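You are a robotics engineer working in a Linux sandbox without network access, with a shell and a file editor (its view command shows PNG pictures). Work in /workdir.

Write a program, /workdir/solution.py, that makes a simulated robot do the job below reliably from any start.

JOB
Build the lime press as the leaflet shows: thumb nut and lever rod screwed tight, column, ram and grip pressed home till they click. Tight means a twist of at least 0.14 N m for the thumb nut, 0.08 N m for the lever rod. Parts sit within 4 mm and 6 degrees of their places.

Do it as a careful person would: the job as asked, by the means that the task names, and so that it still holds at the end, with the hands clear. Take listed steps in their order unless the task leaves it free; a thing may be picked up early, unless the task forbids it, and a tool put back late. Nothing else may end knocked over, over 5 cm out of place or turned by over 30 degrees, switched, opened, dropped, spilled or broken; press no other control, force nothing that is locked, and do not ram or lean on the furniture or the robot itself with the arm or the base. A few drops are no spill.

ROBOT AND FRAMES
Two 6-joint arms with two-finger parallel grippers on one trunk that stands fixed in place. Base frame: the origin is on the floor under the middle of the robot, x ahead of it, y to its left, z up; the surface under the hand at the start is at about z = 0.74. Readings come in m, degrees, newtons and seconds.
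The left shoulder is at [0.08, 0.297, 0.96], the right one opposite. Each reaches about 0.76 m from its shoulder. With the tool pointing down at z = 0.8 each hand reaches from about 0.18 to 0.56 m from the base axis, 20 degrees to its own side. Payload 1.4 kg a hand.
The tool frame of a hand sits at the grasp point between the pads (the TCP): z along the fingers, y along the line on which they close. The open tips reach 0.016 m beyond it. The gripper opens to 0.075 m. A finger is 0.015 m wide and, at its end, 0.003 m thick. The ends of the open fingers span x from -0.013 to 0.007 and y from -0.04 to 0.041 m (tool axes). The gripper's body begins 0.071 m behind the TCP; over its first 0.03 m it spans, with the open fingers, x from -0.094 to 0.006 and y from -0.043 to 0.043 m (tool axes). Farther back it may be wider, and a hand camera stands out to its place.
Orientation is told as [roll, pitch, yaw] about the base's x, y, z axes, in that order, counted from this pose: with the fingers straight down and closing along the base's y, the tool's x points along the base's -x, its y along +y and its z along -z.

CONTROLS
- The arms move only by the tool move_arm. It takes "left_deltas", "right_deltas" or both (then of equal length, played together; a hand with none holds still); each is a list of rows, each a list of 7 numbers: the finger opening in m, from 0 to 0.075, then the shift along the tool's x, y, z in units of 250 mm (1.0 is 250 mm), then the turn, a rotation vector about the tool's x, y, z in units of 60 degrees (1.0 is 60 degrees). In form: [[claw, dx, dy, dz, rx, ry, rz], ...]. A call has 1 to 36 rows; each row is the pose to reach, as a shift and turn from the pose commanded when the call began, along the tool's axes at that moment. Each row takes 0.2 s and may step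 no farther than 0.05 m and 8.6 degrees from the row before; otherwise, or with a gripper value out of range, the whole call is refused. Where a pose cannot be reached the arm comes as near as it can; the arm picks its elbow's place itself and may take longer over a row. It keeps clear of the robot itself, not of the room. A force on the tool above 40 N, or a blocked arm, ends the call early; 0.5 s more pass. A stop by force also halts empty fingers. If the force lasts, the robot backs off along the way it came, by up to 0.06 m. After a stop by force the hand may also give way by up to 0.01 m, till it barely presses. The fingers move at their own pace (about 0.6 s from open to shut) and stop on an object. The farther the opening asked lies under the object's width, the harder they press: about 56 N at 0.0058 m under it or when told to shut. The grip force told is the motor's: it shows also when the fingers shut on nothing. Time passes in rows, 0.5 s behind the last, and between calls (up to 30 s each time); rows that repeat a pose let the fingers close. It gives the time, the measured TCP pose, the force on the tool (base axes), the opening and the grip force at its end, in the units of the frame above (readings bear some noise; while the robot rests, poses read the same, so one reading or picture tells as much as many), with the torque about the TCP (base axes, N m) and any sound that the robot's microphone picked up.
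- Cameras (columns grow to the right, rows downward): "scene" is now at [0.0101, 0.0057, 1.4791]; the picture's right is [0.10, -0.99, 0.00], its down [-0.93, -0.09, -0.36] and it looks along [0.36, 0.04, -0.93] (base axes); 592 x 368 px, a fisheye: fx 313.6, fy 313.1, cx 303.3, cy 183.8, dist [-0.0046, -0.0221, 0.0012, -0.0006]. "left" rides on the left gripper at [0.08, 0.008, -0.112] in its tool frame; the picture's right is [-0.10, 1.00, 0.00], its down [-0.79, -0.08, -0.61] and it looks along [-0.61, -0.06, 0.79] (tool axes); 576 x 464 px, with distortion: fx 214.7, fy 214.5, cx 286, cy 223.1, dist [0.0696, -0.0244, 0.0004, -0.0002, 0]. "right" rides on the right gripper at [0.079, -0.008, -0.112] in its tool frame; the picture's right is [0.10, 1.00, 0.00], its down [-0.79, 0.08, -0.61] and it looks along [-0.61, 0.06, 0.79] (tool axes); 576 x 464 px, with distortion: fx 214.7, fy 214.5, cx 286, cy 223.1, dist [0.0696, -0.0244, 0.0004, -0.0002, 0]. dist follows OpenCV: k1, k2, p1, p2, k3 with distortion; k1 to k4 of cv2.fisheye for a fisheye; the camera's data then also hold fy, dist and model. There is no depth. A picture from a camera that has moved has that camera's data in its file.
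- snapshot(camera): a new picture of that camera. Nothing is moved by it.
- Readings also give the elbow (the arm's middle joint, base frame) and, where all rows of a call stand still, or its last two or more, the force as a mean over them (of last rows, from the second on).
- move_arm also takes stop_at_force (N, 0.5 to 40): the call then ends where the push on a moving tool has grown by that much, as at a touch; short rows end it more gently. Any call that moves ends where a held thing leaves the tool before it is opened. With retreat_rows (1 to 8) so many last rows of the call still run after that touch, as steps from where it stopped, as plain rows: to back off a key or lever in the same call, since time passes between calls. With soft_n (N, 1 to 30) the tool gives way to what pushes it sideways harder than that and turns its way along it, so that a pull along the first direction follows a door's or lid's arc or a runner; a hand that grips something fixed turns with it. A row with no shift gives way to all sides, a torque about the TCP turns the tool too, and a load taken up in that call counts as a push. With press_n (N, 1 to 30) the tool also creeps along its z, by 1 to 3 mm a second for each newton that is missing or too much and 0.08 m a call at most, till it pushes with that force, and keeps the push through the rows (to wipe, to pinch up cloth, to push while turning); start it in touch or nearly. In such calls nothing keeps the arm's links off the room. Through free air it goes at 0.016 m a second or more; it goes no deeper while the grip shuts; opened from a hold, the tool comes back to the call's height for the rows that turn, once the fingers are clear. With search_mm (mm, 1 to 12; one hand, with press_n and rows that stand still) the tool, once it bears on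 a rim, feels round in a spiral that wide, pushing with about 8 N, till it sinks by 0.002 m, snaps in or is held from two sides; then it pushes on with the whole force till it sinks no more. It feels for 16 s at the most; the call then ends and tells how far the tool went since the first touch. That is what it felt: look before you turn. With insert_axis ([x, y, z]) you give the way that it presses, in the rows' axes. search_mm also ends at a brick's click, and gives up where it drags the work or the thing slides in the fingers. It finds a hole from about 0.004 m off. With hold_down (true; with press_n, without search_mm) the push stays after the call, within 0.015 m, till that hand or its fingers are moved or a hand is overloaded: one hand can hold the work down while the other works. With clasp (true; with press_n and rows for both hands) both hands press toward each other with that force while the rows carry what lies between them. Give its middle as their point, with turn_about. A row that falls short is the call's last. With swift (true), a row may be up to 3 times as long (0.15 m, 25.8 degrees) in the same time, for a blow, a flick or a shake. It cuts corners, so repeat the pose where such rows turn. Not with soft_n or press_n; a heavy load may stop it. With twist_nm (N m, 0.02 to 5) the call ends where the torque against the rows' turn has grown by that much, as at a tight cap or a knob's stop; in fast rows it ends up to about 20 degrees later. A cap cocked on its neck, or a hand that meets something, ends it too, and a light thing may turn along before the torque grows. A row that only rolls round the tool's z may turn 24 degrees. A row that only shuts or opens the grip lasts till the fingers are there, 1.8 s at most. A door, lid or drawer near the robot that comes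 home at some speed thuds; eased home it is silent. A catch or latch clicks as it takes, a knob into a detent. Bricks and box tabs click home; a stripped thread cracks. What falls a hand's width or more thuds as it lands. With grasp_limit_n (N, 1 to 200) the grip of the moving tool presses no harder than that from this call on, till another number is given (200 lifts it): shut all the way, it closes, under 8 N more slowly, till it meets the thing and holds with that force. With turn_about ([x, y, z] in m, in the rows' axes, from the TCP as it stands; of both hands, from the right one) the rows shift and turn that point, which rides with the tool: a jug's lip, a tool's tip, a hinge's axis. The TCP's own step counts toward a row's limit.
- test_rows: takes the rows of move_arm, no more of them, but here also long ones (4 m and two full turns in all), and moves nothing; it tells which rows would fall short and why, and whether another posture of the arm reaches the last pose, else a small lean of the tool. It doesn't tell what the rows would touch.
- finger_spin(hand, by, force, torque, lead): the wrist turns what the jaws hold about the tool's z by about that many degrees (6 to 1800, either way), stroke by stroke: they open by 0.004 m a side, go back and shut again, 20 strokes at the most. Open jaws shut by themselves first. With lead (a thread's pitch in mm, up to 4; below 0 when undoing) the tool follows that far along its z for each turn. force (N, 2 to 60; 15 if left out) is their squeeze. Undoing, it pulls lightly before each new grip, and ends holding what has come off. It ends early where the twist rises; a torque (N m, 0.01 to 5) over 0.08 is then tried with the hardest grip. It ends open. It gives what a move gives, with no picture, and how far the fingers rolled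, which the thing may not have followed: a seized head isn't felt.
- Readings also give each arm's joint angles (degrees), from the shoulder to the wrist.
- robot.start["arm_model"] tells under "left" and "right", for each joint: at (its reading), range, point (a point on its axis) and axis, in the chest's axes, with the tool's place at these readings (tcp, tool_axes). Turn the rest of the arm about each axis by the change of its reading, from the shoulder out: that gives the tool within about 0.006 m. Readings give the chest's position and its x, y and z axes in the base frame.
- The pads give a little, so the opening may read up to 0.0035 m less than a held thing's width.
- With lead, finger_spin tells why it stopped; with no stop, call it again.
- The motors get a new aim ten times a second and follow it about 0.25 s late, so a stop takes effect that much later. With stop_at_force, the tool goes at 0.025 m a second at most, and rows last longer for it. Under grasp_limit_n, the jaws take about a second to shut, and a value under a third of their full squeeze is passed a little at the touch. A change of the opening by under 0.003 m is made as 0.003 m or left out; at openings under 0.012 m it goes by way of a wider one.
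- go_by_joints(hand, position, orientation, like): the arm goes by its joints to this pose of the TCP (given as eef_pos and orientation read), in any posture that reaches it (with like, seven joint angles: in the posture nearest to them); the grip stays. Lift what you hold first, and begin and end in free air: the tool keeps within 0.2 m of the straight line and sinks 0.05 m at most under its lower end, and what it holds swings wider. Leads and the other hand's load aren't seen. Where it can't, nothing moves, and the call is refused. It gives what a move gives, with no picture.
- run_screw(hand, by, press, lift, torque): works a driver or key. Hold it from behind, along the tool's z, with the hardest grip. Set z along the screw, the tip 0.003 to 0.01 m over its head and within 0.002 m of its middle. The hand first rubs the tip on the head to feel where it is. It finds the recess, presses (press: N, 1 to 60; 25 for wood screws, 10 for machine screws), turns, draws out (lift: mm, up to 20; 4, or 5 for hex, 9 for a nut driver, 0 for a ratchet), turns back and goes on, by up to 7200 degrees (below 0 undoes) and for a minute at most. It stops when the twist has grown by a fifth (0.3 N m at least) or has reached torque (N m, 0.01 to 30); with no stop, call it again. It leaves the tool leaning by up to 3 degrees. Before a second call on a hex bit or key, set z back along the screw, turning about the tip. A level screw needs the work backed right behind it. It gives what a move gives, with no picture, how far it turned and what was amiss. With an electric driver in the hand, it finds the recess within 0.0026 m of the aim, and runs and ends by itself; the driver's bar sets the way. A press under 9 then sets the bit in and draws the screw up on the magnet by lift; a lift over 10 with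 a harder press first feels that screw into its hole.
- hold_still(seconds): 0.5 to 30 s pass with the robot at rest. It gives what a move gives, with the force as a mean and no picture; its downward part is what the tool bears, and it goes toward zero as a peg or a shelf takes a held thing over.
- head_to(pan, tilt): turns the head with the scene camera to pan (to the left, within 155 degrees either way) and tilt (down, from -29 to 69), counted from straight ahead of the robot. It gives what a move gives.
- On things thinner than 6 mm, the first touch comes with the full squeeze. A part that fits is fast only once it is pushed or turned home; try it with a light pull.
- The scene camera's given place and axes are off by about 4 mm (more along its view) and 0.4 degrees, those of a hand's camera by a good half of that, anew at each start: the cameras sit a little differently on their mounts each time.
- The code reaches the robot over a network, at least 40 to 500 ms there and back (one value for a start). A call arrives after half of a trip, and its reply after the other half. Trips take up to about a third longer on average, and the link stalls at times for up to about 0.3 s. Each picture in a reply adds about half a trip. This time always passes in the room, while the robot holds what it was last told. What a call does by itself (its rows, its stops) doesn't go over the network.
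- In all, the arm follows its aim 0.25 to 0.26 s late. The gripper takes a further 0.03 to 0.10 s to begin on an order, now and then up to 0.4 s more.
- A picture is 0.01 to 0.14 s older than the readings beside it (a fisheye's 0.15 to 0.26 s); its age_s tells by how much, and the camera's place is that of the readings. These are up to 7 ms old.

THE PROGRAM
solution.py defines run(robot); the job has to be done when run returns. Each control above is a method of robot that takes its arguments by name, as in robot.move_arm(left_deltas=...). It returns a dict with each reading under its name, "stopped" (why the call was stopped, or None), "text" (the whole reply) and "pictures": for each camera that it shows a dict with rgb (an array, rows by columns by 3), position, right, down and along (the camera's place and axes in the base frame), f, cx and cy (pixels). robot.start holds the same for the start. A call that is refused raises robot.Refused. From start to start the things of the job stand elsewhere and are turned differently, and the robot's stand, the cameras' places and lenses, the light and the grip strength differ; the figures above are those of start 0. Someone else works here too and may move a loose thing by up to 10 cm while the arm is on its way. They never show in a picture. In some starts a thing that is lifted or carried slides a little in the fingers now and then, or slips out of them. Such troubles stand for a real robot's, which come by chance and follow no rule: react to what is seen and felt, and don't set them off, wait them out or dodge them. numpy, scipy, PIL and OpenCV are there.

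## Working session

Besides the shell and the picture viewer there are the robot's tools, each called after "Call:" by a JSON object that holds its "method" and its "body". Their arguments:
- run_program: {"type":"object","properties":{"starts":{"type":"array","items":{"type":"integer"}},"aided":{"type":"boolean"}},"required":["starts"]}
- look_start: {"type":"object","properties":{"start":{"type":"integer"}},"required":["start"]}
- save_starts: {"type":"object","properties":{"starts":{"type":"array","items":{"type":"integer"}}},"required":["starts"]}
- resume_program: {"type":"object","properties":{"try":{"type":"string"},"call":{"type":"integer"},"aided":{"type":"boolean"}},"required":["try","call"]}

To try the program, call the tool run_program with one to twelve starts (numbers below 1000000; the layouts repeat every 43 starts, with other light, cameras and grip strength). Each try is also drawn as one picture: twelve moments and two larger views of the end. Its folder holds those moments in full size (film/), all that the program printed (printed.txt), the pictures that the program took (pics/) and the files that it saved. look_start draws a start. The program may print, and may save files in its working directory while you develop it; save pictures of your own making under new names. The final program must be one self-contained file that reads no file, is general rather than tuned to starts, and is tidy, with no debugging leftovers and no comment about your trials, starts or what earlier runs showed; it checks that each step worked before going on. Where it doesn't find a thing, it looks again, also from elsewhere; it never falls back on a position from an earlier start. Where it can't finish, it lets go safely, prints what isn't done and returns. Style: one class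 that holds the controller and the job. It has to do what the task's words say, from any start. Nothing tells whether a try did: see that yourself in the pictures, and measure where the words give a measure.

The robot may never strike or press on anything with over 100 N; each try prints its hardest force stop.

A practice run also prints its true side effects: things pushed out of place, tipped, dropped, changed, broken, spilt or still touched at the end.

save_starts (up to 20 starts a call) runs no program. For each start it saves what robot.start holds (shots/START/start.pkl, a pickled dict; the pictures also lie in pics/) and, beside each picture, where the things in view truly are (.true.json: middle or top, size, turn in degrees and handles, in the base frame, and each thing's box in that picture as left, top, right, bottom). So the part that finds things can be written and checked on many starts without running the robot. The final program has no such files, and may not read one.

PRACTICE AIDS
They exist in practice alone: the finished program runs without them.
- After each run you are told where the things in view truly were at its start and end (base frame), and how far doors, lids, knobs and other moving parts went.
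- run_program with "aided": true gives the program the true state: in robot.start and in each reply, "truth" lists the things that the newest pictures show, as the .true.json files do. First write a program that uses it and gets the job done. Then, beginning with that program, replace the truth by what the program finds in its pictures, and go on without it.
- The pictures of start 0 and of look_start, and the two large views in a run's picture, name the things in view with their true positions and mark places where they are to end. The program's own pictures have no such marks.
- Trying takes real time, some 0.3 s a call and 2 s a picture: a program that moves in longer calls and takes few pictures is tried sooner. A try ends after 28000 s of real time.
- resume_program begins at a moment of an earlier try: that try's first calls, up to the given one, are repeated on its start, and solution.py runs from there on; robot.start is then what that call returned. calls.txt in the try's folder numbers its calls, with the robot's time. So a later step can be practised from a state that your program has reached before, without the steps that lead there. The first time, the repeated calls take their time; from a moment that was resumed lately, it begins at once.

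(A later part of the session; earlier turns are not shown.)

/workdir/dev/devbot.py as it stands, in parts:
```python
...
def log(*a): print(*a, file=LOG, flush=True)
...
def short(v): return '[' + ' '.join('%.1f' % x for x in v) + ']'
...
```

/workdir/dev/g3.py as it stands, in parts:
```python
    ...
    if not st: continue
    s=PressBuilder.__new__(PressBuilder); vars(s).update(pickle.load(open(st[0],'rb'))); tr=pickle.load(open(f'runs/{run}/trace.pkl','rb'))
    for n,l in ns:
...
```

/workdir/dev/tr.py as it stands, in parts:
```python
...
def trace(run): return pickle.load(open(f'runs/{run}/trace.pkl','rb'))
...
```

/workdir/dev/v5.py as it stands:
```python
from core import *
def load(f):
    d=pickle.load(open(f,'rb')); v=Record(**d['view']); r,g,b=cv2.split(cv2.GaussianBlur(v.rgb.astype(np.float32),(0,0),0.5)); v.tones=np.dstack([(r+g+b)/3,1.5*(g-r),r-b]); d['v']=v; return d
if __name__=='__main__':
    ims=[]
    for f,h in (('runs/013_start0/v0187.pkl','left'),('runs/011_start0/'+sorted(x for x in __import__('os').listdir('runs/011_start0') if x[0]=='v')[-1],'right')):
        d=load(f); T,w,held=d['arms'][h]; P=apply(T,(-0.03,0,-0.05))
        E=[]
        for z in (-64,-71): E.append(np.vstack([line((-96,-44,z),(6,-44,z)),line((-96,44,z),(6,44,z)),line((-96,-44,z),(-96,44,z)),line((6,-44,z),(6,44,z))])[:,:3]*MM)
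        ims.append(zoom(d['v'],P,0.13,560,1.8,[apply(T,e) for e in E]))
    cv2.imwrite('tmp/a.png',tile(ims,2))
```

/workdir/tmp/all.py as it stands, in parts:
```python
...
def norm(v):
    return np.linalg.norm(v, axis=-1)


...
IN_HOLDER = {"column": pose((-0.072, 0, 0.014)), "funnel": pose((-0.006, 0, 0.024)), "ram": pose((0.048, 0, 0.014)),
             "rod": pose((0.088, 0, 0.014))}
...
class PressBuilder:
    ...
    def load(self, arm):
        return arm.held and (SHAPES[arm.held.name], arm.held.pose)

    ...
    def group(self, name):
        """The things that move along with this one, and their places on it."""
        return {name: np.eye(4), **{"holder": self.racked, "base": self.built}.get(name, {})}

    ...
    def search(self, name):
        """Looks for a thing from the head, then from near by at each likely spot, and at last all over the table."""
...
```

Call:
{"method": "run_program", "body": {"starts": [56,7,45,48,51,59,60,6,10,15,18,19], "aided": true}}

```text
start 56: the program ran to its end; ended at 2113 s after 850 calls; force stops 0; side effects: none; picture: runs/029_start56/film.png
truly, at the start (base frame, m): juice cup middle [0.447, 0.161, 0.767], turned 158.0 degrees; ring arm middle [0.469, 0.295, 0.757], turned 8.0 degrees; funnel middle [0.457, -0.277, 0.784], turned -89.0 degrees; strainer cone middle [0.219, 0.205, 0.752], turned 53.0 degrees; pressing dome middle [0.612, -0.348, 0.76], turned 115.0 degrees; spacer sleeve middle [0.298, 0.163, 0.759], turned 43.0 degrees; gear head middle [0.221, 0.059, 0.756], turned -78.0 degrees; square column middle [0.456, -0.211, 0.853], turned -89.0 degrees; thumb nut middle [0.299, -0.177, 0.749], turned 127.0 degrees; ram middle [0.459, -0.331, 0.797], turned -89.0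 degrees; lever rod middle [0.46, -0.371, 0.803], turned -89.0 degrees; lever grip middle [0.605, -0.229, 0.752], turned -105.0 degrees; press base middle [0.395, -0.02, 0.764], turned -90.0 degrees; parts holder middle [0.458, -0.283, 0.767], turned -89.0 degrees; leaflet middle [0.712, 0.055, 0.873], turned -79.0 degrees
truly, at the end (base frame, m): juice cup middle [0.37, -0.019, 0.787], turned 98.0 degrees; ring arm middle [0.399, -0.02, 0.856], turned -91.0 degrees; strainer cone middle [0.37, -0.02, 0.867], turned -82.0 degrees; pressing dome middle [0.371, -0.019, 0.878], turned -97.0 degrees; gear head middle [0.409, -0.03, 0.927], turned -91.0 degrees; square column middle [0.445, -0.02, 0.859], turned -91.0 degrees; thumb nut middle [0.445, -0.02, 0.953], turned 54.0 degrees; ram middle [0.37, -0.019, 0.929], turned 28.0 degrees; lever rod middle [0.403, -0.047, 0.972], turned -30.0 degrees; lever grip middle [0.402, -0.047, 1.006], turned -143.0 degrees; crank middle [0.449, 0.568, 0.762], turned -82.0 degrees; bearing block middle [0.45, 0.675, 0.752], turned -84.0 degrees; bearing block middle [0.45, 0.73, 0.752], turned -96.0 degrees
Trouble: the ring arm is not where it was
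Trouble: the right arm fell short: stopped in row 5 (right hand): the held thing left the tool; the commanded pose is now the measured one
built 12

start 7: the program ran to its end; ended at 1520 s after 426 calls; force stops 0; side effects: none; picture: runs/029_start7/film.png
truly, at the start (base frame, m): juice cup middle [0.338, 0.085, 0.767], turned -39.0 degrees; ring arm middle [0.508, 0.291, 0.757], turned 1.0 degrees; funnel middle [0.542, -0.162, 0.784], turned -98.0 degrees; strainer cone middle [0.599, 0.32, 0.752], turned -156.0 degrees; pressing dome middle [0.717, -0.228, 0.76], turned 36.0 degrees; spacer sleeve middle [0.316, 0.435, 0.759], turned -144.0 degrees; gear head middle [0.356, 0.306, 0.756], turned -113.0 degrees; square column middle [0.551, -0.096, 0.853], turned -98.0 degrees; thumb nut middle [0.433, 0.214, 0.749], turned -164.0 degrees; ram middle [0.534, -0.215, 0.797], turned -98.0 degrees; lever rod middle [0.529, -0.255, 0.803], turned -98.0 degrees; lever grip middle [0.356, -0.139, 0.752], turned 163.0 degrees; press base middle [0.495, 0.08, 0.764], turned -90.0 degrees; parts holder middle [0.541, -0.168, 0.767], turned -98.0 degrees
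truly, at the end (base frame, m): juice cup middle [0.469, 0.08, 0.787], turned 66.0 degrees; ring arm middle [0.499, 0.079, 0.856], turned -90.0 degrees; funnel middle [0.47, 0.079, 0.841], turned -150.0 degrees; strainer cone middle [0.468, 0.079, 0.867], turned 145.0 degrees; pressing dome middle [0.47, 0.079, 0.878], turned 53.0 degrees; spacer sleeve middle [0.316, 0.435, 0.759], turned -144.0 degrees; gear head middle [0.356, 0.306, 0.756], turned -113.0 degrees; square column middle [0.545, 0.08, 0.859], turned -90.0 degrees; thumb nut middle [0.433, 0.214, 0.749], turned -164.0 degrees; ram middle [0.534, -0.215, 0.797], turned -98.0 degrees; lever rod middle [0.529, -0.255, 0.803], turned -98.0 degrees; lever grip middle [0.356, -0.139, 0.752], turned 163.0 degrees
Trouble: neither hand can bring the strainer to its place
Trouble: neither hand can bring the strainer to its place
Trouble: neither hand can bring the strainer to its place
Trouble: neither hand can bring the strainer to its place
Trouble: neither hand can bring the strainer to its place
Trouble: neither hand can bring the strainer to its place
Trouble: neither hand can bring the strainer to its place
Trouble: neither hand can bring the sleeve to its place
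Trouble: neither hand can bring the sleeve to its place
Trouble: neither hand can bring the sleeve to its place
Trouble: neither hand can bring the sleeve to its place
Trouble: neither hand can bring the sleeve to its place
Trouble: neither hand can bring the sleeve to its place
Trouble: neither hand can bring the sleeve to its place
Trouble: neither hand can bring the sleeve to its place
Giving up, because neither hand can bring the sleeve to its place. Not fitted: sleeve, gear head, nut, ram, rod, grip
built 6

start 45: the program ran to its end; ended at 836 s after 235 calls; force stops 0; side effects: none; picture: runs/029_start45/film.png
truly, at the start (base frame, m): juice cup middle [0.301, -0.065, 0.767], turned -22.0 degrees; ring arm middle [0.298, 0.159, 0.757], turned -167.0 degrees; funnel middle [0.509, -0.318, 0.784], turned -94.0 degrees; strainer cone middle [0.299, 0.035, 0.752], turned -71.0 degrees; pressing dome middle [0.388, -0.305, 0.76], turned 80.0 degrees; spacer sleeve middle [0.35, 0.298, 0.759], turned 86.0 degrees; gear head middle [0.473, 0.148, 0.756], turned -164.0 degrees; square column middle [0.514, -0.252, 0.853], turned -94.0 degrees; thumb nut middle [0.302, -0.141, 0.749], turned -48.0 degrees; ram middle [0.505, -0.372, 0.797], turned -94.0 degrees; lever rod middle [0.502, -0.412, 0.803], turned -94.0 degrees; lever grip middle [0.281, -0.416, 0.752], turned -137.0 degrees; press base middle [0.445, -0.07, 0.764], turned -90.0 degrees; parts holder middle [0.509, -0.324, 0.767], turned -94.0 degrees
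truly, at the end (base frame, m): juice cup middle [0.42, -0.07, 0.787], turned 111.0 degrees; ring arm middle [0.449, -0.07, 0.856], turned -90.0 degrees; funnel middle [0.42, -0.07, 0.841], turned -30.0 degrees; strainer cone middle [0.274, -0.054, 0.752], turned -73.0 degrees; pressing dome middle [0.388, -0.305, 0.76], turned 80.0 degrees; spacer sleeve middle [0.35, 0.298, 0.759], turned 86.0 degrees; gear head middle [0.473, 0.148, 0.756], turned -164.0 degrees; square column middle [0.495, -0.07, 0.859], turned -90.0 degrees; thumb nut middle [0.302, -0.141, 0.749], turned -48.0 degrees; ram middle [0.505, -0.372, 0.797], turned -94.0 degrees; lever rod middle [0.502, -0.412, 0.803], turned -94.0 degrees; lever grip middle [0.281, -0.416, 0.752], turned -137.0 degrees; crank middle [0.499, 0.518, 0.762], turned -82.0 degrees; bearing block middle [0.5, 0.625, 0.752], turned -84.0 degrees; bearing block middle [0.5, 0.68, 0.752], turned -96.0 degrees
Trouble: neither hand can bring the strainer to its place
Trouble: neither hand can bring the strainer to its place
Trouble: neither hand can bring the strainer to its place
Trouble: neither hand can bring the strainer to its place
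Trouble: neither hand can bring the strainer to its place
Trouble: neither hand can bring the strainer to its place
Trouble: neither hand can bring the strainer to its place
Trouble: neither hand can bring the strainer to its place
Giving up, because neither hand can bring the strainer to its place. Not fitted: strainer, dome, sleeve, gear head, nut, ram, rod, grip
built 4

start 48: the program ran to its end; ended at 1627 s after 711 calls; force stops 0; side effects: none; picture: runs/029_start48/film.png
truly, at the start (base frame, m): juice cup middle [0.365, 0.2, 0.767], turned 155.0 degrees; ring arm middle [0.497, 0.173, 0.757], turned 99.0 degrees; funnel middle [0.415, -0.234, 0.784], turned -73.0 degrees; strainer cone middle [0.265, 0.254, 0.752], turned 76.0 degrees; pressing dome middle [0.55, -0.318, 0.76], turned 85.0 degrees; spacer sleeve middle [0.264, -0.066, 0.759], turned -79.0 degrees; gear head middle [0.393, 0.364, 0.756], turned -175.0 degrees; square column middle [0.396, -0.171, 0.853], turned -73.0 degrees; thumb nut middle [0.286, 0.152, 0.749], turned -18.0 degrees; ram middle [0.431, -0.286, 0.797], turned -73.0 degrees; lever rod middle [0.442, -0.324, 0.803], turned -73.0 degrees; lever grip middle [0.548, -0.171, 0.752], turned 33.0 degrees; parts holder middle [0.417, -0.24, 0.767], turned -73.0 degrees; press base middle [0.445, -0.02, 0.764], turned -90.0 degrees; crank middle [0.499, 0.568, 0.762], turned -82.0 degrees
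truly, at the end (base frame, m): juice cup middle [0.419, -0.02, 0.787], turned 79.0 degrees; ring arm middle [0.449, -0.02, 0.856], turned -90.0 degrees; funnel middle [0.42, -0.019, 0.841], turned -151.0 degrees; strainer cone middle [0.419, -0.02, 0.867], turned 149.0 degrees; pressing dome middle [0.421, -0.019, 0.878], turned -127.0 degrees; spacer sleeve middle [0.495, -0.02, 0.893], turned 180.0 degrees; gear head middle [0.459, -0.031, 0.927], turned -90.0 degrees; thumb nut middle [0.495, -0.02, 0.953], turned -59.0 degrees; ram middle [0.419, -0.019, 0.929], turned 18.0 degrees; lever rod middle [0.453, -0.046, 0.972], turned -62.0 degrees; lever grip middle [0.452, -0.047, 1.007], turned 148.0 degrees; crank middle [0.499, 0.568, 0.762], turned -82.0 degrees; bearing block middle [0.5, 0.675, 0.752], turned -84.0 degrees
built 12

start 51: the program ran to its end; ended at 1776 s after 899 calls; force stops 0; side effects: lp ram on the floor; picture: runs/029_start51/film.png
truly, at the start (base frame, m): juice cup middle [0.324, 0.086, 0.767], turned 10.0 degrees; ring arm middle [0.671, 0.323, 0.757], turned -27.0 degrees; funnel middle [0.563, -0.131, 0.784], turned -111.0 degrees; strainer cone middle [0.485, 0.419, 0.752], turned 43.0 degrees; pressing dome middle [0.43, -0.231, 0.76], turned 24.0 degrees; spacer sleeve middle [0.643, 0.099, 0.759], turned -35.0 degrees; gear head middle [0.437, 0.255, 0.756], turned 12.0 degrees; square column middle [0.587, -0.069, 0.853], turned -111.0 degrees; thumb nut middle [0.338, 0.19, 0.749], turned -135.0 degrees; ram middle [0.544, -0.181, 0.797], turned -111.0 degrees; lever rod middle [0.53, -0.219, 0.803], turned -111.0 degrees; lever grip middle [0.315, -0.129, 0.752], turned 19.0 degrees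; press base middle [0.495, 0.08, 0.764], turned -90.0 degrees; parts holder middle [0.561, -0.136, 0.767], turned -111.0 degrees
truly, at the end (base frame, m): juice cup middle [0.469, 0.079, 0.787], turned -124.0 degrees; ring arm middle [0.499, 0.08, 0.856], turned -90.0 degrees; funnel middle [0.47, 0.081, 0.841], turned -151.0 degrees; strainer cone middle [0.469, 0.081, 0.867], turned 43.0 degrees; pressing dome middle [0.467, 0.083, 0.878], turned 42.0 degrees; spacer sleeve middle [0.545, 0.08, 0.893], turned 0.0 degrees; gear head middle [0.509, 0.069, 0.927], turned -90.0 degrees; square column middle [0.545, 0.08, 0.859], turned -90.0 degrees; thumb nut middle [0.545, 0.08, 0.953], turned -105.0 degrees; ram middle [0.899, -0.336, 0.007], turned 90.0 degrees; lever rod middle [0.527, -0.218, 0.803], turned -121.0 degrees; lever grip middle [0.315, -0.129, 0.752], turned 19.0 degrees
Trouble: the ram does not slide down
Trouble: the ram does not slide down
Trouble: the ram does not slide down
Trouble: the ram does not slide down
Trouble: the ram does not slide down
Trouble: the ram does not slide down
Trouble: the ram does not slide down
Trouble: the ram does not slide down
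Giving up, because the ram does not slide down. Not fitted: ram, rod, grip
built 9

start 59: the program ran to its end; ended at 1640 s after 834 calls; force stops 0; side effects: none; picture: runs/029_start59/film.png
truly, at the start (base frame, m): juice cup middle [0.22, -0.124, 0.767], turned -19.0 degrees; ring arm middle [0.485, 0.151, 0.757], turned -112.0 degrees; funnel middle [0.427, -0.238, 0.784], turned -78.0 degrees; strainer cone middle [0.23, 0.307, 0.752], turned 21.0 degrees; pressing dome middle [0.587, -0.271, 0.76], turned -168.0 degrees; spacer sleeve middle [0.367, 0.219, 0.759], turned 52.0 degrees; gear head middle [0.266, 0.103, 0.756], turned 107.0 degrees; square column middle [0.413, -0.174, 0.853], turned -78.0 degrees; thumb nut middle [0.225, 0.028, 0.749], turned -164.0 degrees; ram middle [0.439, -0.291, 0.797], turned -78.0 degrees; lever rod middle [0.447, -0.33, 0.803], turned -78.0 degrees; lever grip middle [0.31, -0.198, 0.752], turned 79.0 degrees; press base middle [0.395, -0.02, 0.764], turned -90.0 degrees; parts holder middle [0.428, -0.244, 0.767], turned -78.0 degrees
truly, at the end (base frame, m): juice cup middle [0.37, -0.02, 0.787], turned 161.0 degrees; ring arm middle [0.399, -0.019, 0.856], turned -91.0 degrees; funnel middle [0.37, -0.019, 0.841], turned -168.0 degrees; strainer cone middle [0.369, -0.02, 0.867], turned -72.0 degrees; pressing dome middle [0.371, -0.019, 0.878], turned -108.0 degrees; gear head middle [0.409, -0.03, 0.927], turned -91.0 degrees; square column middle [0.445, -0.02, 0.859], turned -91.0 degrees; thumb nut middle [0.445, -0.02, 0.953], turned 126.0 degrees; ram middle [0.369, -0.019, 0.929], turned 44.0 degrees; lever rod middle [0.403, -0.047, 0.972], turned 0.0 degrees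; lever grip middle [0.402, -0.047, 1.006], turned -149.0 degrees; crank middle [0.449, 0.568, 0.762], turned -82.0 degrees; bearing block middle [0.45, 0.675, 0.752], turned -84.0 degrees; bearing block middle [0.45, 0.73, 0.752], turned -96.0 degrees; steel comb middle [0.549, 0.553, 0.781], turned -90.0 degrees
Trouble: the ring arm is not where it was
built 12

start 60: the program ran to its end; ended at 1987 s after 858 calls; force stops 0; side effects: none; picture: runs/029_start60/film.png
truly, at the start (base frame, m): juice cup middle [0.265, 0.018, 0.767], turned 76.0 degrees; ring arm middle [0.302, 0.205, 0.757], turned 45.0 degrees; funnel middle [0.496, -0.257, 0.784], turned -90.0 degrees; strainer cone middle [0.272, -0.146, 0.752], turned 86.0 degrees; pressing dome middle [0.258, -0.319, 0.76], turned 135.0 degrees; spacer sleeve middle [0.582, -0.013, 0.759], turned -98.0 degrees; gear head middle [0.463, 0.182, 0.756], turned 163.0 degrees; square column middle [0.496, -0.191, 0.853], turned -90.0 degrees; thumb nut middle [0.346, -0.177, 0.749], turned -18.0 degrees; ram middle [0.497, -0.311, 0.797], turned -90.0 degrees; lever rod middle [0.497, -0.351, 0.803], turned -90.0 degrees; lever grip middle [0.395, -0.31, 0.752], turned 48.0 degrees; press base middle [0.445, -0.02, 0.764], turned -90.0 degrees; parts holder middle [0.496, -0.263, 0.767], turned -90.0 degrees
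truly, at the end (base frame, m): juice cup middle [0.419, -0.02, 0.787], turned -14.0 degrees; ring arm middle [0.449, -0.02, 0.856], turned -90.0 degrees; funnel middle [0.42, -0.02, 0.841], turned -45.0 degrees; strainer cone middle [0.42, -0.02, 0.867], turned 177.0 degrees; pressing dome middle [0.421, -0.02, 0.878], turned -46.0 degrees; spacer sleeve middle [0.495, -0.02, 0.893], turned -180.0 degrees; gear head middle [0.459, -0.031, 0.927], turned -90.0 degrees; square column middle [0.495, -0.02, 0.859], turned -90.0 degrees; thumb nut middle [0.495, -0.02, 0.953], turned 69.0 degrees; ram middle [0.42, -0.02, 0.929], turned 17.0 degrees; lever rod middle [0.454, -0.046, 0.973], turned 30.0 degrees; lever grip middle [0.453, -0.047, 1.007], turned -105.0 degrees; crank middle [0.499, 0.568, 0.762], turned -82.0 degrees; bearing block middle [0.5, 0.675, 0.752], turned -84.0 degrees; bearing block middle [0.5, 0.73, 0.752], turned -96.0 degrees
Trouble: the right arm cannot reach that far
Trouble: neither hand can bring the sleeve to its place
Trouble: neither hand can bring the sleeve to its place
Trouble: neither hand can bring the sleeve to its place
Trouble: the ram does not slide down
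built 12

start 6: the program ran to its end; ended at 1616 s after 725 calls; force stops 0; side effects: none; picture: runs/029_start6/film.png
truly, at the start (base frame, m): juice cup middle [0.214, 0.119, 0.767], turned 52.0 degrees; ring arm middle [0.522, 0.335, 0.757], turned 178.0 degrees; funnel middle [0.485, -0.079, 0.784], turned -87.0 degrees; strainer cone middle [0.243, 0.284, 0.752], turned -125.0 degrees; pressing dome middle [0.262, -0.048, 0.76], turned 64.0 degrees; spacer sleeve middle [0.336, 0.243, 0.759], turned 32.0 degrees; gear head middle [0.385, 0.425, 0.756], turned 1.0 degrees; square column middle [0.482, -0.014, 0.853], turned -87.0 degrees; thumb nut middle [0.523, 0.06, 0.749], turned -11.0 degrees; ram middle [0.488, -0.133, 0.797], turned -87.0 degrees; lever rod middle [0.49, -0.173, 0.803], turned -87.0 degrees; lever grip middle [0.392, -0.025, 0.752], turned 137.0 degrees; press base middle [0.395, 0.13, 0.764], turned -90.0 degrees; parts holder middle [0.485, -0.085, 0.767], turned -87.0 degrees
truly, at the end (base frame, m): juice cup middle [0.37, 0.129, 0.787], turned -128.0 degrees; ring arm middle [0.4, 0.129, 0.856], turned -91.0 degrees; strainer cone middle [0.37, 0.13, 0.867], turned -34.0 degrees; pressing dome middle [0.372, 0.13, 0.878], turned 152.0 degrees; spacer sleeve middle [0.446, 0.129, 0.893], turned -1.0 degrees; gear head middle [0.409, 0.118, 0.927], turned -91.0 degrees; square column middle [0.446, 0.128, 0.859], turned -91.0 degrees; thumb nut middle [0.446, 0.128, 0.953], turned -15.0 degrees; ram middle [0.37, 0.13, 0.929], turned -144.0 degrees; lever rod middle [0.404, 0.102, 0.972], turned -76.0 degrees; lever grip middle [0.403, 0.101, 1.006], turned -113.0 degrees; crank middle [0.449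, 0.718, 0.762], turned -82.0 degrees
Trouble: the nut is not where it was
Trouble: the left arm fell short: stopped in row 6 (left hand): the held thing left the tool; the commanded pose is now the measured one
Trouble: the right arm fell short: stopped in row 4 (right hand): the arm was blocked; the commanded pose is now the measured one
built 12

start 10: the program ran to its end; ended at 1368 s after 651 calls; force stops 0; side effects: none; picture: runs/029_start10/film.png
truly, at the start (base frame, m): juice cup middle [0.237, 0.116, 0.767], turned -71.0 degrees; ring arm middle [0.424, 0.119, 0.757], turned -84.0 degrees; funnel middle [0.49, -0.22, 0.784], turned -78.0 degrees; strainer cone middle [0.283, 0.259, 0.752], turned -21.0 degrees; pressing dome middle [0.377, -0.191, 0.76], turned -134.0 degrees; spacer sleeve middle [0.276, 0.19, 0.759], turned 69.0 degrees; gear head middle [0.423, 0.311, 0.756], turned 139.0 degrees; square column middle [0.476, -0.156, 0.853], turned -78.0 degrees; thumb nut middle [0.25, -0.068, 0.749], turned 104.0 degrees; ram middle [0.502, -0.273, 0.797], turned -78.0 degrees; lever rod middle [0.51, -0.312, 0.803], turned -78.0 degrees; lever grip middle [0.252, -0.327, 0.752], turned -23.0 degrees; press base middle [0.395, -0.02, 0.764], turned -90.0 degrees; parts holder middle [0.492, -0.226, 0.767], turned -78.0 degrees; crank middle [0.449, 0.568, 0.762], turned -82.0 degrees; leaflet middle [0.69, 0.041, 0.873], turned -91.0 degrees
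truly, at the end (base frame, m): juice cup middle [0.37, -0.021, 0.787], turned -161.0 degrees; ring arm middle [0.399, -0.02, 0.856], turned -90.0 degrees; strainer cone middle [0.37, -0.021, 0.867], turned -110.0 degrees; pressing dome middle [0.371, -0.02, 0.878], turned -166.0 degrees; gear head middle [0.409, -0.031, 0.927], turned -90.0 degrees; square column middle [0.445, -0.02, 0.859], turned -90.0 degrees; thumb nut middle [0.445, -0.02, 0.953], turned 21.0 degrees; ram middle [0.37, -0.02, 0.929], turned -3.0 degrees; lever rod middle [0.404, -0.047, 0.973], turned -15.0 degrees; lever grip middle [0.403, -0.047, 1.007], turned -170.0 degrees; crank middle [0.449, 0.568, 0.762], turned -82.0 degrees; bearing block middle [0.45, 0.675, 0.752], turned -84.0 degrees; bearing block middle [0.45, 0.73, 0.752], turned -96.0 degrees; steel comb middle [0.549, 0.553, 0.781], turned -90.0 degrees
built 12

start 15: the program ran to its end; ended at 1584 s after 713 calls; force stops 0; side effects: none; picture: runs/029_start15/film.png
truly, at the start (base frame, m): juice cup middle [0.352, -0.185, 0.767], turned 168.0 degrees; ring arm middle [0.337, 0.207, 0.757], turned -58.0 degrees; funnel middle [0.54, -0.227, 0.784], turned -94.0 degrees; strainer cone middle [0.339, 0.339, 0.752], turned 177.0 degrees; pressing dome middle [0.67, -0.255, 0.76], turned 5.0 degrees; spacer sleeve middle [0.329, 0.099, 0.759], turned -134.0 degrees; gear head middle [0.47, 0.293, 0.756], turned 5.0 degrees; square column middle [0.545, -0.161, 0.853], turned -94.0 degrees; thumb nut middle [0.342, -0.076, 0.749], turned -10.0 degrees; ram middle [0.536, -0.281, 0.797], turned -94.0 degrees; lever rod middle [0.534, -0.321, 0.803], turned -94.0 degrees; lever grip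 middle [0.414, -0.401, 0.752], turned 13.0 degrees; press base middle [0.495, -0.02, 0.764], turned -90.0 degrees; parts holder middle [0.54, -0.233, 0.767], turned -94.0 degrees; leaflet middle [0.744, 0.049, 0.873], turned -84.0 degrees
truly, at the end (base frame, m): juice cup middle [0.469, -0.02, 0.787], turned -163.0 degrees; ring arm middle [0.499, -0.02, 0.856], turned -90.0 degrees; funnel middle [0.47, -0.019, 0.841], turned 180.0 degrees; strainer cone middle [0.47, -0.019, 0.867], turned 89.0 degrees; pressing dome middle [0.471, -0.019, 0.878], turned -61.0 degrees; gear head middle [0.509, -0.03, 0.927], turned -90.0 degrees; square column middle [0.545, -0.02, 0.859], turned -90.0 degrees; thumb nut middle [0.545, -0.02, 0.953], turned -57.0 degrees; ram middle [0.47, -0.02, 0.929], turned 0.0 degrees; lever rod middle [0.503, -0.046, 0.973], turned -135.0 degrees; lever grip middle [0.502, -0.047, 1.007], turned -172.0 degrees
Trouble: the left arm cannot reach that far
Trouble: the right arm cannot reach that far
Trouble: the right arm fell short: stopped in row 4 (right hand): the held thing left the tool; the commanded pose is now the measured one
built 12

start 18: the program ran to its end; ended at 628 s after 196 calls; force stops 0; side effects: none; picture: runs/029_start18/film.png
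truly, at the start (base frame, m): juice cup middle [0.349, 0.257, 0.767], turned 80.0 degrees; ring arm middle [0.22, 0.262, 0.757], turned 23.0 degrees; funnel middle [0.51, -0.189, 0.784], turned -92.0 degrees; strainer cone middle [0.445, 0.241, 0.752], turned -93.0 degrees; pressing dome middle [0.284, -0.256, 0.76], turned -106.0 degrees; spacer sleeve middle [0.379, -0.121, 0.759], turned 85.0 degrees; gear head middle [0.277, 0.434, 0.756], turned 69.0 degrees; square column middle [0.512, -0.123, 0.853], turned -92.0 degrees; thumb nut middle [0.217, -0.17, 0.749], turned -9.0 degrees; ram middle [0.508, -0.243, 0.797], turned -92.0 degrees; lever rod middle [0.507, -0.283, 0.803], turned -92.0 degrees; lever grip middle [0.314, -0.087, 0.752], turned 66.0 degrees; press base middle [0.395, 0.08, 0.764], turned -90.0 degrees; parts holder middle [0.51, -0.195, 0.767], turned -92.0 degrees
truly, at the end (base frame, m): juice cup middle [0.37, 0.081, 0.787], turned 19.0 degrees; ring arm middle [0.22, 0.262, 0.757], turned 23.0 degrees; funnel middle [0.51, -0.189, 0.784], turned -92.0 degrees; strainer cone middle [0.445, 0.241, 0.752], turned -93.0 degrees; pressing dome middle [0.19, -0.264, 0.76], turned -110.0 degrees; spacer sleeve middle [0.379, -0.121, 0.759], turned 85.0 degrees; gear head middle [0.277, 0.434, 0.756], turned 69.0 degrees; square column middle [0.445, 0.08, 0.859], turned 0.0 degrees; thumb nut middle [0.274, -0.126, 0.749], turned 74.0 degrees; ram middle [0.508, -0.243, 0.797], turned -92.0 degrees; lever rod middle [0.507, -0.283, 0.803], turned -92.0 degrees; lever grip middle [0.314, -0.087, 0.752], turned 66.0 degrees; crank middle [0.449, 0.668, 0.762], turned -82.0 degrees; bearing block middle [0.45, 0.775, 0.752], turned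 -84.0 degrees
Trouble: the right arm fell short: stopped in row 12 (right hand): the held thing left the tool; the commanded pose is now the measured one
Trouble: neither hand can bring the ring arm to its place
Trouble: neither hand can bring the ring arm to its place
Trouble: neither hand can bring the ring arm to its place
Trouble: neither hand can bring the ring arm to its place
Trouble: neither hand can bring the ring arm to its place
Trouble: neither hand can bring the ring arm to its place
Trouble: neither hand can bring the ring arm to its place
Trouble: neither hand can bring the ring arm to its place
Giving up, because neither hand can bring the ring arm to its place. Not fitted: ring arm, funnel, strainer, dome, sleeve, gear head, nut, ram, rod, grip
built 2

start 19: the program ran to its end; ended at 2925 s after 1695 calls; force stops 0; side effects: none; picture: runs/029_start19/film.png
truly, at the start (base frame, m): juice cup middle [0.625, 0.082, 0.767], turned -177.0 degrees; ring arm middle [0.407, 0.255, 0.757], turned -30.0 degrees; funnel middle [0.581, -0.34, 0.784], turned -74.0 degrees; strainer cone middle [0.461, 0.131, 0.752], turned -5.0 degrees; pressing dome middle [0.362, -0.204, 0.76], turned -174.0 degrees; spacer sleeve middle [0.518, 0.044, 0.759], turned -157.0 degrees; gear head middle [0.334, 0.086, 0.756], turned -95.0 degrees; square column middle [0.564, -0.276, 0.853], turned -74.0 degrees; thumb nut middle [0.396, -0.382, 0.749], turned 157.0 degrees; ram middle [0.596, -0.392, 0.797], turned -74.0 degrees; lever rod middle [0.607, -0.43, 0.803], turned -74.0 degrees; lever grip middle [0.303, -0.098, 0.752], turned 100.0 degrees; press base middle [0.495, -0.07, 0.764], turned -90.0 degrees; parts holder middle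 [0.583, -0.346, 0.767], turned -74.0 degrees
truly, at the end (base frame, m): juice cup middle [0.469, -0.07, 0.787], turned -163.0 degrees; ring arm middle [0.499, -0.07, 0.856], turned -90.0 degrees; funnel middle [0.471, -0.07, 0.841], turned -54.0 degrees; strainer cone middle [0.471, -0.07, 0.867], turned -105.0 degrees; pressing dome middle [0.471, -0.069, 0.878], turned -165.0 degrees; gear head middle [0.509, -0.081, 0.927], turned -90.0 degrees; square column middle [0.545, -0.07, 0.859], turned -90.0 degrees; thumb nut middle [0.545, -0.07, 0.953], turned 98.0 degrees; ram middle [0.47, -0.069, 0.929], turned -15.0 degrees; lever rod middle [0.504, -0.097, 0.973], turned -45.0 degrees; lever grip middle [0.503, -0.097, 1.007], turned 163.0 degrees
Trouble: the right arm fell short: stopped in row 7 (right hand): the held thing left the tool; the commanded pose is now the measured one
Trouble: the right arm fell short: stopped in row 3 (right hand): the held thing left the tool; the commanded pose is now the measured one
Trouble: the ring arm does not slide down
Trouble: the ring arm does not slide down
Trouble: the ring arm does not slide down
Trouble: the ring arm does not slide down
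Trouble: the dome does not find its way in
Trouble: the dome does not find its way in
Trouble: the dome does not find its way in
Trouble: the dome does not find its way in
Trouble: the dome does not find its way in
Trouble: the dome does not find its way in
Trouble: the dome does not find its way in
built 12
```

```bash
cd /workdir; cat > dev/lg.sh <<'E'
#!/bin/bash
# lg.sh run from-pattern to-pattern [lines] [width]
grep -v "swing\|== state" /workdir/runs/$1/log.txt | sed -n "/$2/,/$3/p" | head -${4:-30} | cut -c1-${5:-170}
E
chmod +x dev/lg.sh; dev/lg.sh 029_start7 "seated funnel" "seated dome" 16; echo; dev/lg.sh 029_start45 "seated funnel" "END" 8; echo; dev/lg.sh 029_start18 "survey" "--- column" 20
```

```text
   seated funnel True [0.3 -1.1 -1.4 -0.9 0.1 1.4] true [0.0 -1.0 0.0] yaw -61 tilt 1 P41/379 fu48/138 P50/484 fu51/152 P41/378 fu48/138 P50/488 fu50/152
!!! trouble 202 neither hand can bring the strainer to its place
   search strainer 202 [-1.7 -1.4 0.5]
   found [-1.4 -0.9 0.5] tilt 180 true tilt 0 strainer~0.45 strainer~0.43 strainer~0.22 strainer~0.24 strainer~0.25 strainer~0.18 strainer~0.16 strainer~0.21 strainer~0.4
!!! trouble 215 neither hand can bring the strainer to its place
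   search strainer 215 [-1.4 -0.9 0.5]
   found [-1.4 -1.3 0.5] tilt 180 true tilt 0 strainer~0.45 strainer~0.41 strainer~0.23 strainer~0.24 strainer~0.25 strainer~0.19 strainer~0.20 strainer~0.45 strainer~0.2
!!! trouble 226 neither hand can bring the strainer to its place
   search strainer 226 [-1.4 -1.3 0.5]
   found [-0.6 -1.6 0.5] tilt 180 true tilt 0 strainer~0.54 strainer~0.54 strainer~0.45 strainer~0.24 strainer~0.24 strainer~0.18 strainer~0.17 strainer~0.18 strainer~0.5
!!! trouble 237 neither hand can bring the strainer to its place
   search strainer 237 [-0.6 -1.6 0.5]
   found [-1.5 -1.1 0.5] tilt 180 true tilt 0 strainer~0.45 strainer~0.41 strainer~0.27 strainer~0.25 strainer~0.24 strainer~0.18 strainer~0.20 strainer~0.16 strainer~0.4
!!! trouble 248 neither hand can bring the strainer to its place
   search strainer 248 [-1.5 -1.1 0.5]
   found [-0.7 -1.4 0.5] tilt 180 true tilt 0 strainer~0.22 strainer~0.45 strainer~0.55 strainer~0.55 strainer~0.45 strainer~0.19 strainer~0.16 strainer~0.20 strainer~0.5

   seated funnel True [-0.8 0.1 -1.1 -0.4 0.3 -0.4] true [0.0 0.0 0.0] yaw 60 tilt 1 P57/380 fu53/137 P46/451 fu48/166 P57/380 fu53/137 P46/457 fu49/167
!!! trouble 183 neither hand can bring the strainer to its place
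   search strainer 183 [24.1 88.7 0.5]
   found [-0.5 -0.7 0.5] tilt 180 true tilt 0 strainer~0.84 strainer~0.55 strainer~0.28 strainer~0.26 strainer~0.28 strainer~0.09 strainer~0.84 strainer~0.55 strainer~0.8
!!! trouble 192 neither hand can bring the strainer to its place
   search strainer 192 [-0.5 -0.7 0.5]
   found [-0.5 -0.8 0.5] tilt 180 true tilt 0 strainer~0.29 strainer~0.30 strainer~0.27 strainer~0.85 strainer~0.85 strainer~0.52 strainer~0.30 strainer~0.29 strainer~0.8
!!! trouble 199 neither hand can bring the strainer to its place

survey {'holder': '[0.0 -1.1 0.0]old', 'ring arm': '[-0.4 1.5 -0.0]', 'gear head': '[-0.4 1.1 -0.0]', 'sleeve': '[-0.5 -1.6 -0.0]', 'grip': '[0.1 -0.1 -0.4]', 'cup': '[0.
--- nut early right (0, -30, 0) score 2.3 stop [369.8 -225.2 740.0 0.0 -0.0 0.0] cpu 1.4 t 147.8
   part 48 nut error [-1.9 -1.4 -0.3] -> [-1.6 -0.4 -0.3] P60/294 nu63/98
   HOLD 57 1 nut slid [-1.0 0.0 0.6 -0.3 -11.7 -0.2] error [0.7 -0.5 -0.9] 0 ba64/315 nu69/64 worth 0.73
   >> 58 ['stopped in row 12 (right hand): the held thing left the tool; the commanded pose is now the measured one']
!!! trouble 59 the right arm fell short: stopped in row 12 (right hand): the held thing left the tool; the commanded pose is now the measured one
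   search nut 61 [-58.6 -44.4 -0.3]
   found [-1.0 -0.5 5.2] tilt 130 true tilt 180 nut~0.35 nut~0.37 nut~0.23 nut~0.21 nut~0.22 nut~0.22 nut~0.27 nut~0.26 nut~0.24 nut~0.36
--- column  right (2, 35, 0) score 5.7 stop None cpu 0.1 t 214.4
```

```bash
cd /workdir && export OMP_NUM_THREADS=1 OPENBLAS_NUM_THREADS=1; cat > dev/h2.py <<'E'
"""all losses of the held thing and all moved things"""
from off import *
import re
for f in sorted(glob.glob('runs/%s/log.txt'%sys.argv[1])):
    run=f.split('/')[1]; L=open(f).read().split('\n'); tr=pickle.load(open(f'runs/{run}/trace.pkl','rb'))
    for i,l in enumerate(L):
        if '>>' in l and ('left the tool' in l or 'blocked' in l):
            n=int(l.split()[1]); k=[j for j,t in enumerate(tr) if n<=t['n']<=n+1][0]; t,p=tr[k],tr[k-1]
            plan=[x for x in L[:i] if x.startswith('---')][-1]; found=next((x for x in L[i:i+12] if 'found' in x),'')
            g=[x for x in tr[:k] if x['who']=='grasp'][-1]
            print(run[4:],n,'blocked'*('blocked' in l),re.search(r'--- (.*?\))',plan).group(1),t['who'],re.search(r'row \d+',l).group(0),'moved since grasp',short((t['tool']-g['tool'])[:3,3]*1e3),'w %.1f %.1f->%.1f'%(g['w']*1e3,p['w']*1e3,t['w']*1e3),re.sub(r'[a-z ]+~.*','',found))
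        if 'HOLD' in l and 'slid' in l: print('     ',run[4:],re.sub(r' ba\d.*worth',' worth',l))
E
python3 dev/h2.py '02[89]*'
```

```text
      start10    HOLD 327 1 gear head slid [0.9 0.1 -2.2 0.5 4.0 0.2] error [0.5 -1.5 -0.4] 3 worth 0.67
      start11    HOLD 273 1 sleeve slid [-0.6 -0.8 -3.9 -0.4 13.9 0.3] error [-5.2 -0.9 1.7] 0 worth 0.80
      start4    HOLD 739 1 grip slid [0.2 -0.3 4.4 0.1 0.1 -0.3] error [1.1 -1.2 -4.8] 88 worth 0.44
      start4    HOLD 747 2 grip slid [-1.4 -0.1 -0.8 0.1 0.2 0.0] error [1.3 -1.6 -1.2] 2 worth 0.65
      start45    HOLD 118 1 ring arm slid [-0.4 0.1 0.3 -0.1 -0.4 0.2] error [-0.4 0.7 -0.2] 1 worth 0.51
start48 426  gear head  left (0, 25, 180) slide row 7 moved since grasp [0.4 -3.3 57.6] w 31.8 31.8->0.0    found [-0.5 -0.3 0.0] tilt 0 true tilt 0
      start51    HOLD 216 2 funnel slid [-0.0 -0.2 0.5 -0.9 0.0 0.7] error [0.3 0.2 -0.7] 2 worth 0.56
start56 151  funnel  right (0, 25, 0) slide row 6 moved since grasp [0.7 -0.2 53.3] w 55.2 55.2->18.5    found [0.5 0.5 0.0] tilt 0 true tilt 2
      start56    HOLD 179 2 funnel slid [4.8 0.3 6.2 -0.0 -6.0 0.0] error [-0.8 -0.8 0.2] 7 worth 0.48
start6 137  ring arm  left (1, 35, 0) travel row 5 moved since grasp [-9.4 -25.0 88.0] w 21.3 21.3->0.0    found [1.3 0.5 -0.0] tilt 0 true tilt 0
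      start60    HOLD 382 2 strainer slid [7.8 0.2 13.2 -0.1 0.5 -0.0] error [0.8 -0.3 -16.0] 2 worth 0.52
      start10    HOLD 52 1 column slid [19.1 0.3 34.4 -0.1 0.6 -0.3] error [3.5 0.9 -4.9] 1 worth 0.60
      start10    HOLD 239 1 sleeve slid [-0.7 0.9 -5.2 0.5 12.7 0.1] error [-1.3 -3.3 2.7] 1 worth 0.82
      start10    HOLD 531 2 rod slid [-1.2 -0.2 -2.4 -0.2 0.4 0.1] error [0.6 -0.4 2.2] 2 worth 0.53
      start10    HOLD 631 2 grip slid [2.4 1.0 -1.1 -0.4 -1.7 -0.1] error [-0.8 -0.3 -1.6] 5 worth 0.75
      start15    HOLD 214 2 strainer slid [-0.8 0.0 -1.9 0.0 1.8 -0.0] error [0.9 -0.6 -0.5] 0 worth 0.59
      start15    HOLD 328 2 gear head slid [1.4 -0.4 -0.5 -1.6 -6.0 0.8] error [-0.3 0.5 -0.3] 6 worth 0.56
      start15    HOLD 333 2 gear head slid [1.3 -0.2 -0.8 -0.9 -5.9 0.2] error [-0.3 -0.2 -0.5] 6 worth 0.57
      start15    HOLD 338 2 gear head slid [1.3 -0.0 -0.8 0.0 -5.2 0.0] error [-0.2 -0.2 -0.8] 5 worth 0.60
      start15    HOLD 654 1 grip slid [-7.0 -0.5 10.9 0.9 -5.7 -0.8] error [0.5 -2.1 -12.6] 87 worth 0.62
start15 662  grip  right (0, 65, 0) slide row 4 moved since grasp [0.2 0.1 20.5] w 19.8 19.8->0.0    found [-1.3 0.6 -0.4] tilt 88 true tilt 87
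      start18    HOLD 57 1 nut slid [-1.0 0.0 0.6 -0.3 -11.7 -0.2] error [0.7 -0.5 -0.9] 0 worth 0.73
start18 58  nut early right (0, -30, 0) travel row 12 moved since grasp [77.2 -3.4 47.6] w 26.7 26.7->0.0    found [-1.0 -0.5 5.2] tilt 130 true tilt 180
start19 144  ring arm  right (1, 45, 0) slide row 7 moved since grasp [1.3 4.3 56.7] w 21.0 21.0->0.0    found [-1.8 1.0 -0.0] tilt 0 true tilt 0
start19 168  ring arm  right (1, 45, 0) travel row 3 moved since grasp [51.3 -37.5 92.0] w 21.3 21.3->0.0    found [-2.6 0.2 -0.0] tilt 0 true tilt 0
      start19    HOLD 209 2 ring arm slid [3.7 -0.2 -2.6 1.2 -15.9 -0.0] error [0.0 -0.5 0.1] 17 worth 0.55
      start19    HOLD 412 2 strainer slid [7.5 -0.8 11.6 0.1 -1.5 0.1] error [1.0 -1.2 -13.9] 1 worth 0.58
      start19    HOLD 438 2 dome slid [-0.8 -0.0 -0.6 -0.1 4.1 0.1] error [0.2 0.0 -0.1] 7 worth 0.58
      start19    HOLD 930 2 dome slid [-1.9 0.1 2.2 -0.2 6.8 0.2] error [0.5 -0.9 -1.7] 1 worth 0.49
      start19    HOLD 933 2 dome slid [-0.1 -0.5 1.9 -0.4 4.4 0.9] error [0.9 -0.9 -3.6] 8 worth 0.40
      start19    HOLD 992 2 dome slid [0.9 0.1 -1.4 0.1 -3.2 -0.2] error [-1.5 0.3 0.0] 2 worth 0.50
      start19    HOLD 1001 2 dome slid [-2.2 0.1 3.2 -0.1 6.3 0.1] error [0.3 -0.6 -0.0] 4 worth 0.53
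      start19    HOLD 1014 2 dome slid [0.9 0.5 -0.7 -0.3 0.3 0.3] error [0.3 0.3 -1.3] 1 worth 0.46
      start19    HOLD 1088 2 dome slid [-0.0 -0.0 0.3 0.2 -4.3 -0.4] error [2.2 -2.9 0.8] 0 worth 0.45
      start19    HOLD 1091 2 dome slid [-5.2 -0.7 5.3 0.2 9.4 0.3] error [4.8 -5.1 0.4] 4 worth 0.41
      start19    HOLD 1128 2 dome slid [-0.5 0.1 0.3 -0.1 1.9 0.2] error [0.6 -1.6 -0.3] 1 worth 0.42
      start19    HOLD 1231 2 dome slid [-0.9 -0.2 2.6 0.1 0.0 -0.1] error [1.4 -2.6 -0.3] 2 worth 0.43
      start19    HOLD 1234 2 dome slid [-0.4 -0.0 -0.6 0.0 3.3 -0.1] error [0.3 -1.5 -0.8] 2 worth 0.45
      start19    HOLD 1283 2 dome slid [7.6 -0.5 -6.5 0.2 -1.2 0.3] error [-6.9 2.4 -6.8] 1 worth 0.44
      start48    HOLD 227 2 strainer slid [5.3 -0.5 10.5 -0.4 -0.3 0.3] error [0.6 -1.8 -15.2] 1 worth 0.57
      start51    HOLD 230 2 strainer slid [-2.2 -0.0 -1.6 -0.3 1.5 0.1] error [-0.1 -0.5 0.6] 2 worth 0.51
      start51    HOLD 608 2 ram slid [-1.0 -0.0 2.0 0.2 8.5 -0.2] error [-1.2 -1.1 -0.1] 2 worth 0.53
      start51    HOLD 618 2 ram slid [0.1 0.1 -0.7 0.0 1.3 -0.1] error [0.3 0.3 0.9] 1 worth 0.58
      start51    HOLD 697 2 ram slid [-0.3 -0.1 1.7 -0.2 1.3 0.3] error [0.7 0.4 0.6] 1 worth 0.64
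      start51    HOLD 712 2 ram slid [-0.6 0.0 0.2 0.0 2.4 -0.0] error [-0.2 1.7 -0.3] 1 worth 0.58
      start51    HOLD 752 2 ram slid [-0.3 -0.1 0.4 0.1 3.1 -0.1] error [-0.1 0.4 -0.2] 1 worth 0.49
      start51    HOLD 761 2 ram slid [-0.0 -0.1 -0.6 0.1 3.2 -0.2] error [0.2 0.8 -0.2] 0 worth 0.61
      start51    HOLD 795 2 ram slid [-0.9 -0.0 -0.1 -0.0 1.7 0.0] error [0.7 0.8 1.0] 1 worth 0.53
      start51    HOLD 807 2 ram slid [-0.9 0.1 0.8 0.0 1.8 -0.1] error [1.8 0.9 0.1] 2 worth 0.57
      start51    HOLD 827 2 ram slid [-0.8 0.1 0.1 0.0 2.2 -0.1] error [-0.3 0.5 0.6] 0 worth 0.57
      start51    HOLD 837 2 ram slid [-0.8 0.0 0.7 0.0 3.7 -0.1] error [0.2 1.0 1.0] 0 worth 0.59
      start51    HOLD 856 2 ram slid [-0.5 0.1 0.3 -0.0 2.9 -0.0] error [0.5 -0.1 1.1] 1 worth 0.67
start56 401  nut  right (0, 25, 0) slide row 5 moved since grasp [4.7 0.5 40.2] w 25.3 25.3->0.0    found [0.1 -1.2 -0.3] tilt 0 true tilt 0
      start56    HOLD 664 2 ram slid [0.2 0.1 1.0 -0.2 0.1 0.0] error [-0.3 -0.5 -1.5] 2 worth 0.60
      start56    HOLD 793 1 grip slid [-1.0 0.8 3.9 0.1 -9.7 0.9] error [1.7 2.2 -2.3] 88 worth 0.53
      start59    HOLD 215 1 strainer slid [-0.5 -0.1 -2.5 -0.3 7.8 -0.1] error [-1.2 -0.3 1.9] 1 worth 0.64
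      start59    HOLD 280 2 sleeve slid [0.3 0.4 2.5 0.1 -2.1 -0.5] error [0.5 -0.4 -0.2] 2 worth 0.73
      start6    HOLD 195 2 strainer slid [-1.7 -0.0 -0.6 -0.0 1.8 -0.0] error [-0.5 -0.1 0.3] 0 worth 0.50
start6 515  ram  left (0, 45, 0) slide row 6 moved since grasp [1.1 -2.5 46.7] w 17.0 17.0->0.0    found [-0.2 -0.8 -1.6] tilt 0 true tilt 0
      start6    HOLD 541 1 ram slid [-1.0 0.3 -0.6 0.0 9.5 -0.1] error [0.3 -6.6 -0.8] 0 worth 0.58
      start6    HOLD 667 1 grip slid [-0.8 0.5 9.3 -0.4 -19.2 1.0] error [2.4 -3.3 -9.0] 88 worth 0.52
start6 711 blocked grip  right (1, 90, 0) press row 4 moved since grasp [0.9 122.6 245.1] w 18.9 21.9->21.9 
      start60    HOLD 76 1 column slid [16.5 0.2 33.1 0.4 1.1 0.1] error [2.8 -1.2 -2.6] 1 worth 0.47
      start60    HOLD 242 2 strainer slid [-1.2 0.5 -2.3 -0.2 1.2 -0.1] error [1.2 0.7 0.4] 1 worth 0.44
      start60    HOLD 271 2 strainer slid [6.9 -0.5 14.5 0.5 0.4 -0.1] error [1.6 -0.8 -16.6] 2 worth 0.49
      start60    HOLD 478 2 nut slid [-0.5 0.2 -0.2 -0.5 8.7 0.5] error [-0.4 -0.5 0.4] 6 worth 0.45
      start60    HOLD 655 2 ram slid [-0.2 -0.3 -1.8 0.0 1.7 0.1] error [1.0 -0.5 1.3] 1 worth 0.66
      start60    HOLD 665 2 ram slid [-0.4 -0.1 0.8 -0.0 0.9 0.0] error [3.1 0.8 0.9] 1 worth 0.60
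      start60    HOLD 704 2 rod slid [2.0 0.5 -4.7 -0.5 -4.8 0.2] error [-1.0 -4.1 3.7] 2 worth 0.47
```

```bash
cd /workdir && export OMP_NUM_THREADS=1 OPENBLAS_NUM_THREADS=1; cat > dev/h3.py <<'E'
"""when things moved by themselves"""
from off import *
for run in sorted(glob.glob('runs/%s'%sys.argv[1])):
    last={}; touched=set(); L=open(run+'/log.txt').read()
    for f in sorted(glob.glob(run+'/v*.pkl')):
        d=pickle.load(open(f,'rb')); n=int(f[-8:-4])
        for h,(tool,w,held) in d['arms'].items():
            if held: touched.add(held['name'])
        for k,t in d['truth'].items():
            if k in last and k not in touched and k not in IN_HOLDER and norm(np.array(t['centre'])-last[k][1])>0.012: print(run[5:],k,last[k][0],last[k][3],n,d['why'],last[k][1],t['centre'],'yaw',last[k][2],t['yaw'],'tilt',t['tilt'])
            last[k]=(n,t['centre'],t['yaw'],d['why'])
E
python3 dev/h3.py '02[6-9]*'
```

```text
026_start2 sleeve 240 is_seated pictures 243 sight_part sight_part [0.35, 0.298, 0.759] [0.344, 0.209, 0.759] yaw 86.0 86.0 tilt 0
026_start3 cup 84 is_seated pictures 87 sight_part sight_part [0.227, 0.092, 0.767] [0.212, 0.038, 0.767] yaw -64.0 -64.0 tilt 0
026_start5 dome 259 sight_part sight_part 271 sight_part sight_part [0.55, -0.318, 0.76] [0.497, -0.4, 0.76] yaw 85.0 85.0 tilt 0
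027_start14 strainer 184 sight_part sight_part 193 sight_part sight_part [0.299, 0.281, 0.752] [0.325, 0.375, 0.752] yaw -165.0 -164.0 tilt 0
027_start17 base 310 sight_load pictures 324 lower tell [0.445, -0.02, 0.764] [0.468, 0.001, 0.764] yaw -90.0 -112.0 tilt 0
028_start10 gear head 297 search peek 301 sight_part sight_part [0.421, 0.313, 0.756] [0.441, 0.248, 0.756] yaw 141.0 139.0 tilt 0
028_start55 gear head 330 search peek 334 sight_part sight_part [0.339, 0.482, 0.756] [0.324, 0.397, 0.756] yaw -177.0 -177.0 tilt 0
029_start18 dome 46 survey survey 48 sight_part sight_part [0.284, -0.256, 0.76] [0.19, -0.264, 0.76] yaw -106.0 -110.0 tilt 0
029_start45 strainer 118 is_seated pictures 122 sight_part sight_part [0.299, 0.035, 0.752] [0.274, -0.054, 0.752] yaw -71.0 -73.0 tilt 0
029_start56 ring arm 140 is_seated pictures 144 sight_part sight_part [0.469, 0.295, 0.757] [0.475, 0.201, 0.757] yaw 8.0 7.0 tilt 0
029_start59 ring arm 117 is_seated pictures 122 sight_part sight_part [0.485, 0.151, 0.757] [0.494, 0.208, 0.757] yaw -112.0 -98.0 tilt 0
029_start6 nut 300 is_seated pictures 303 sight_part sight_part [0.523, 0.06, 0.749] [0.554, 0.008, 0.749] yaw -11.0 -14.0 tilt 0
```

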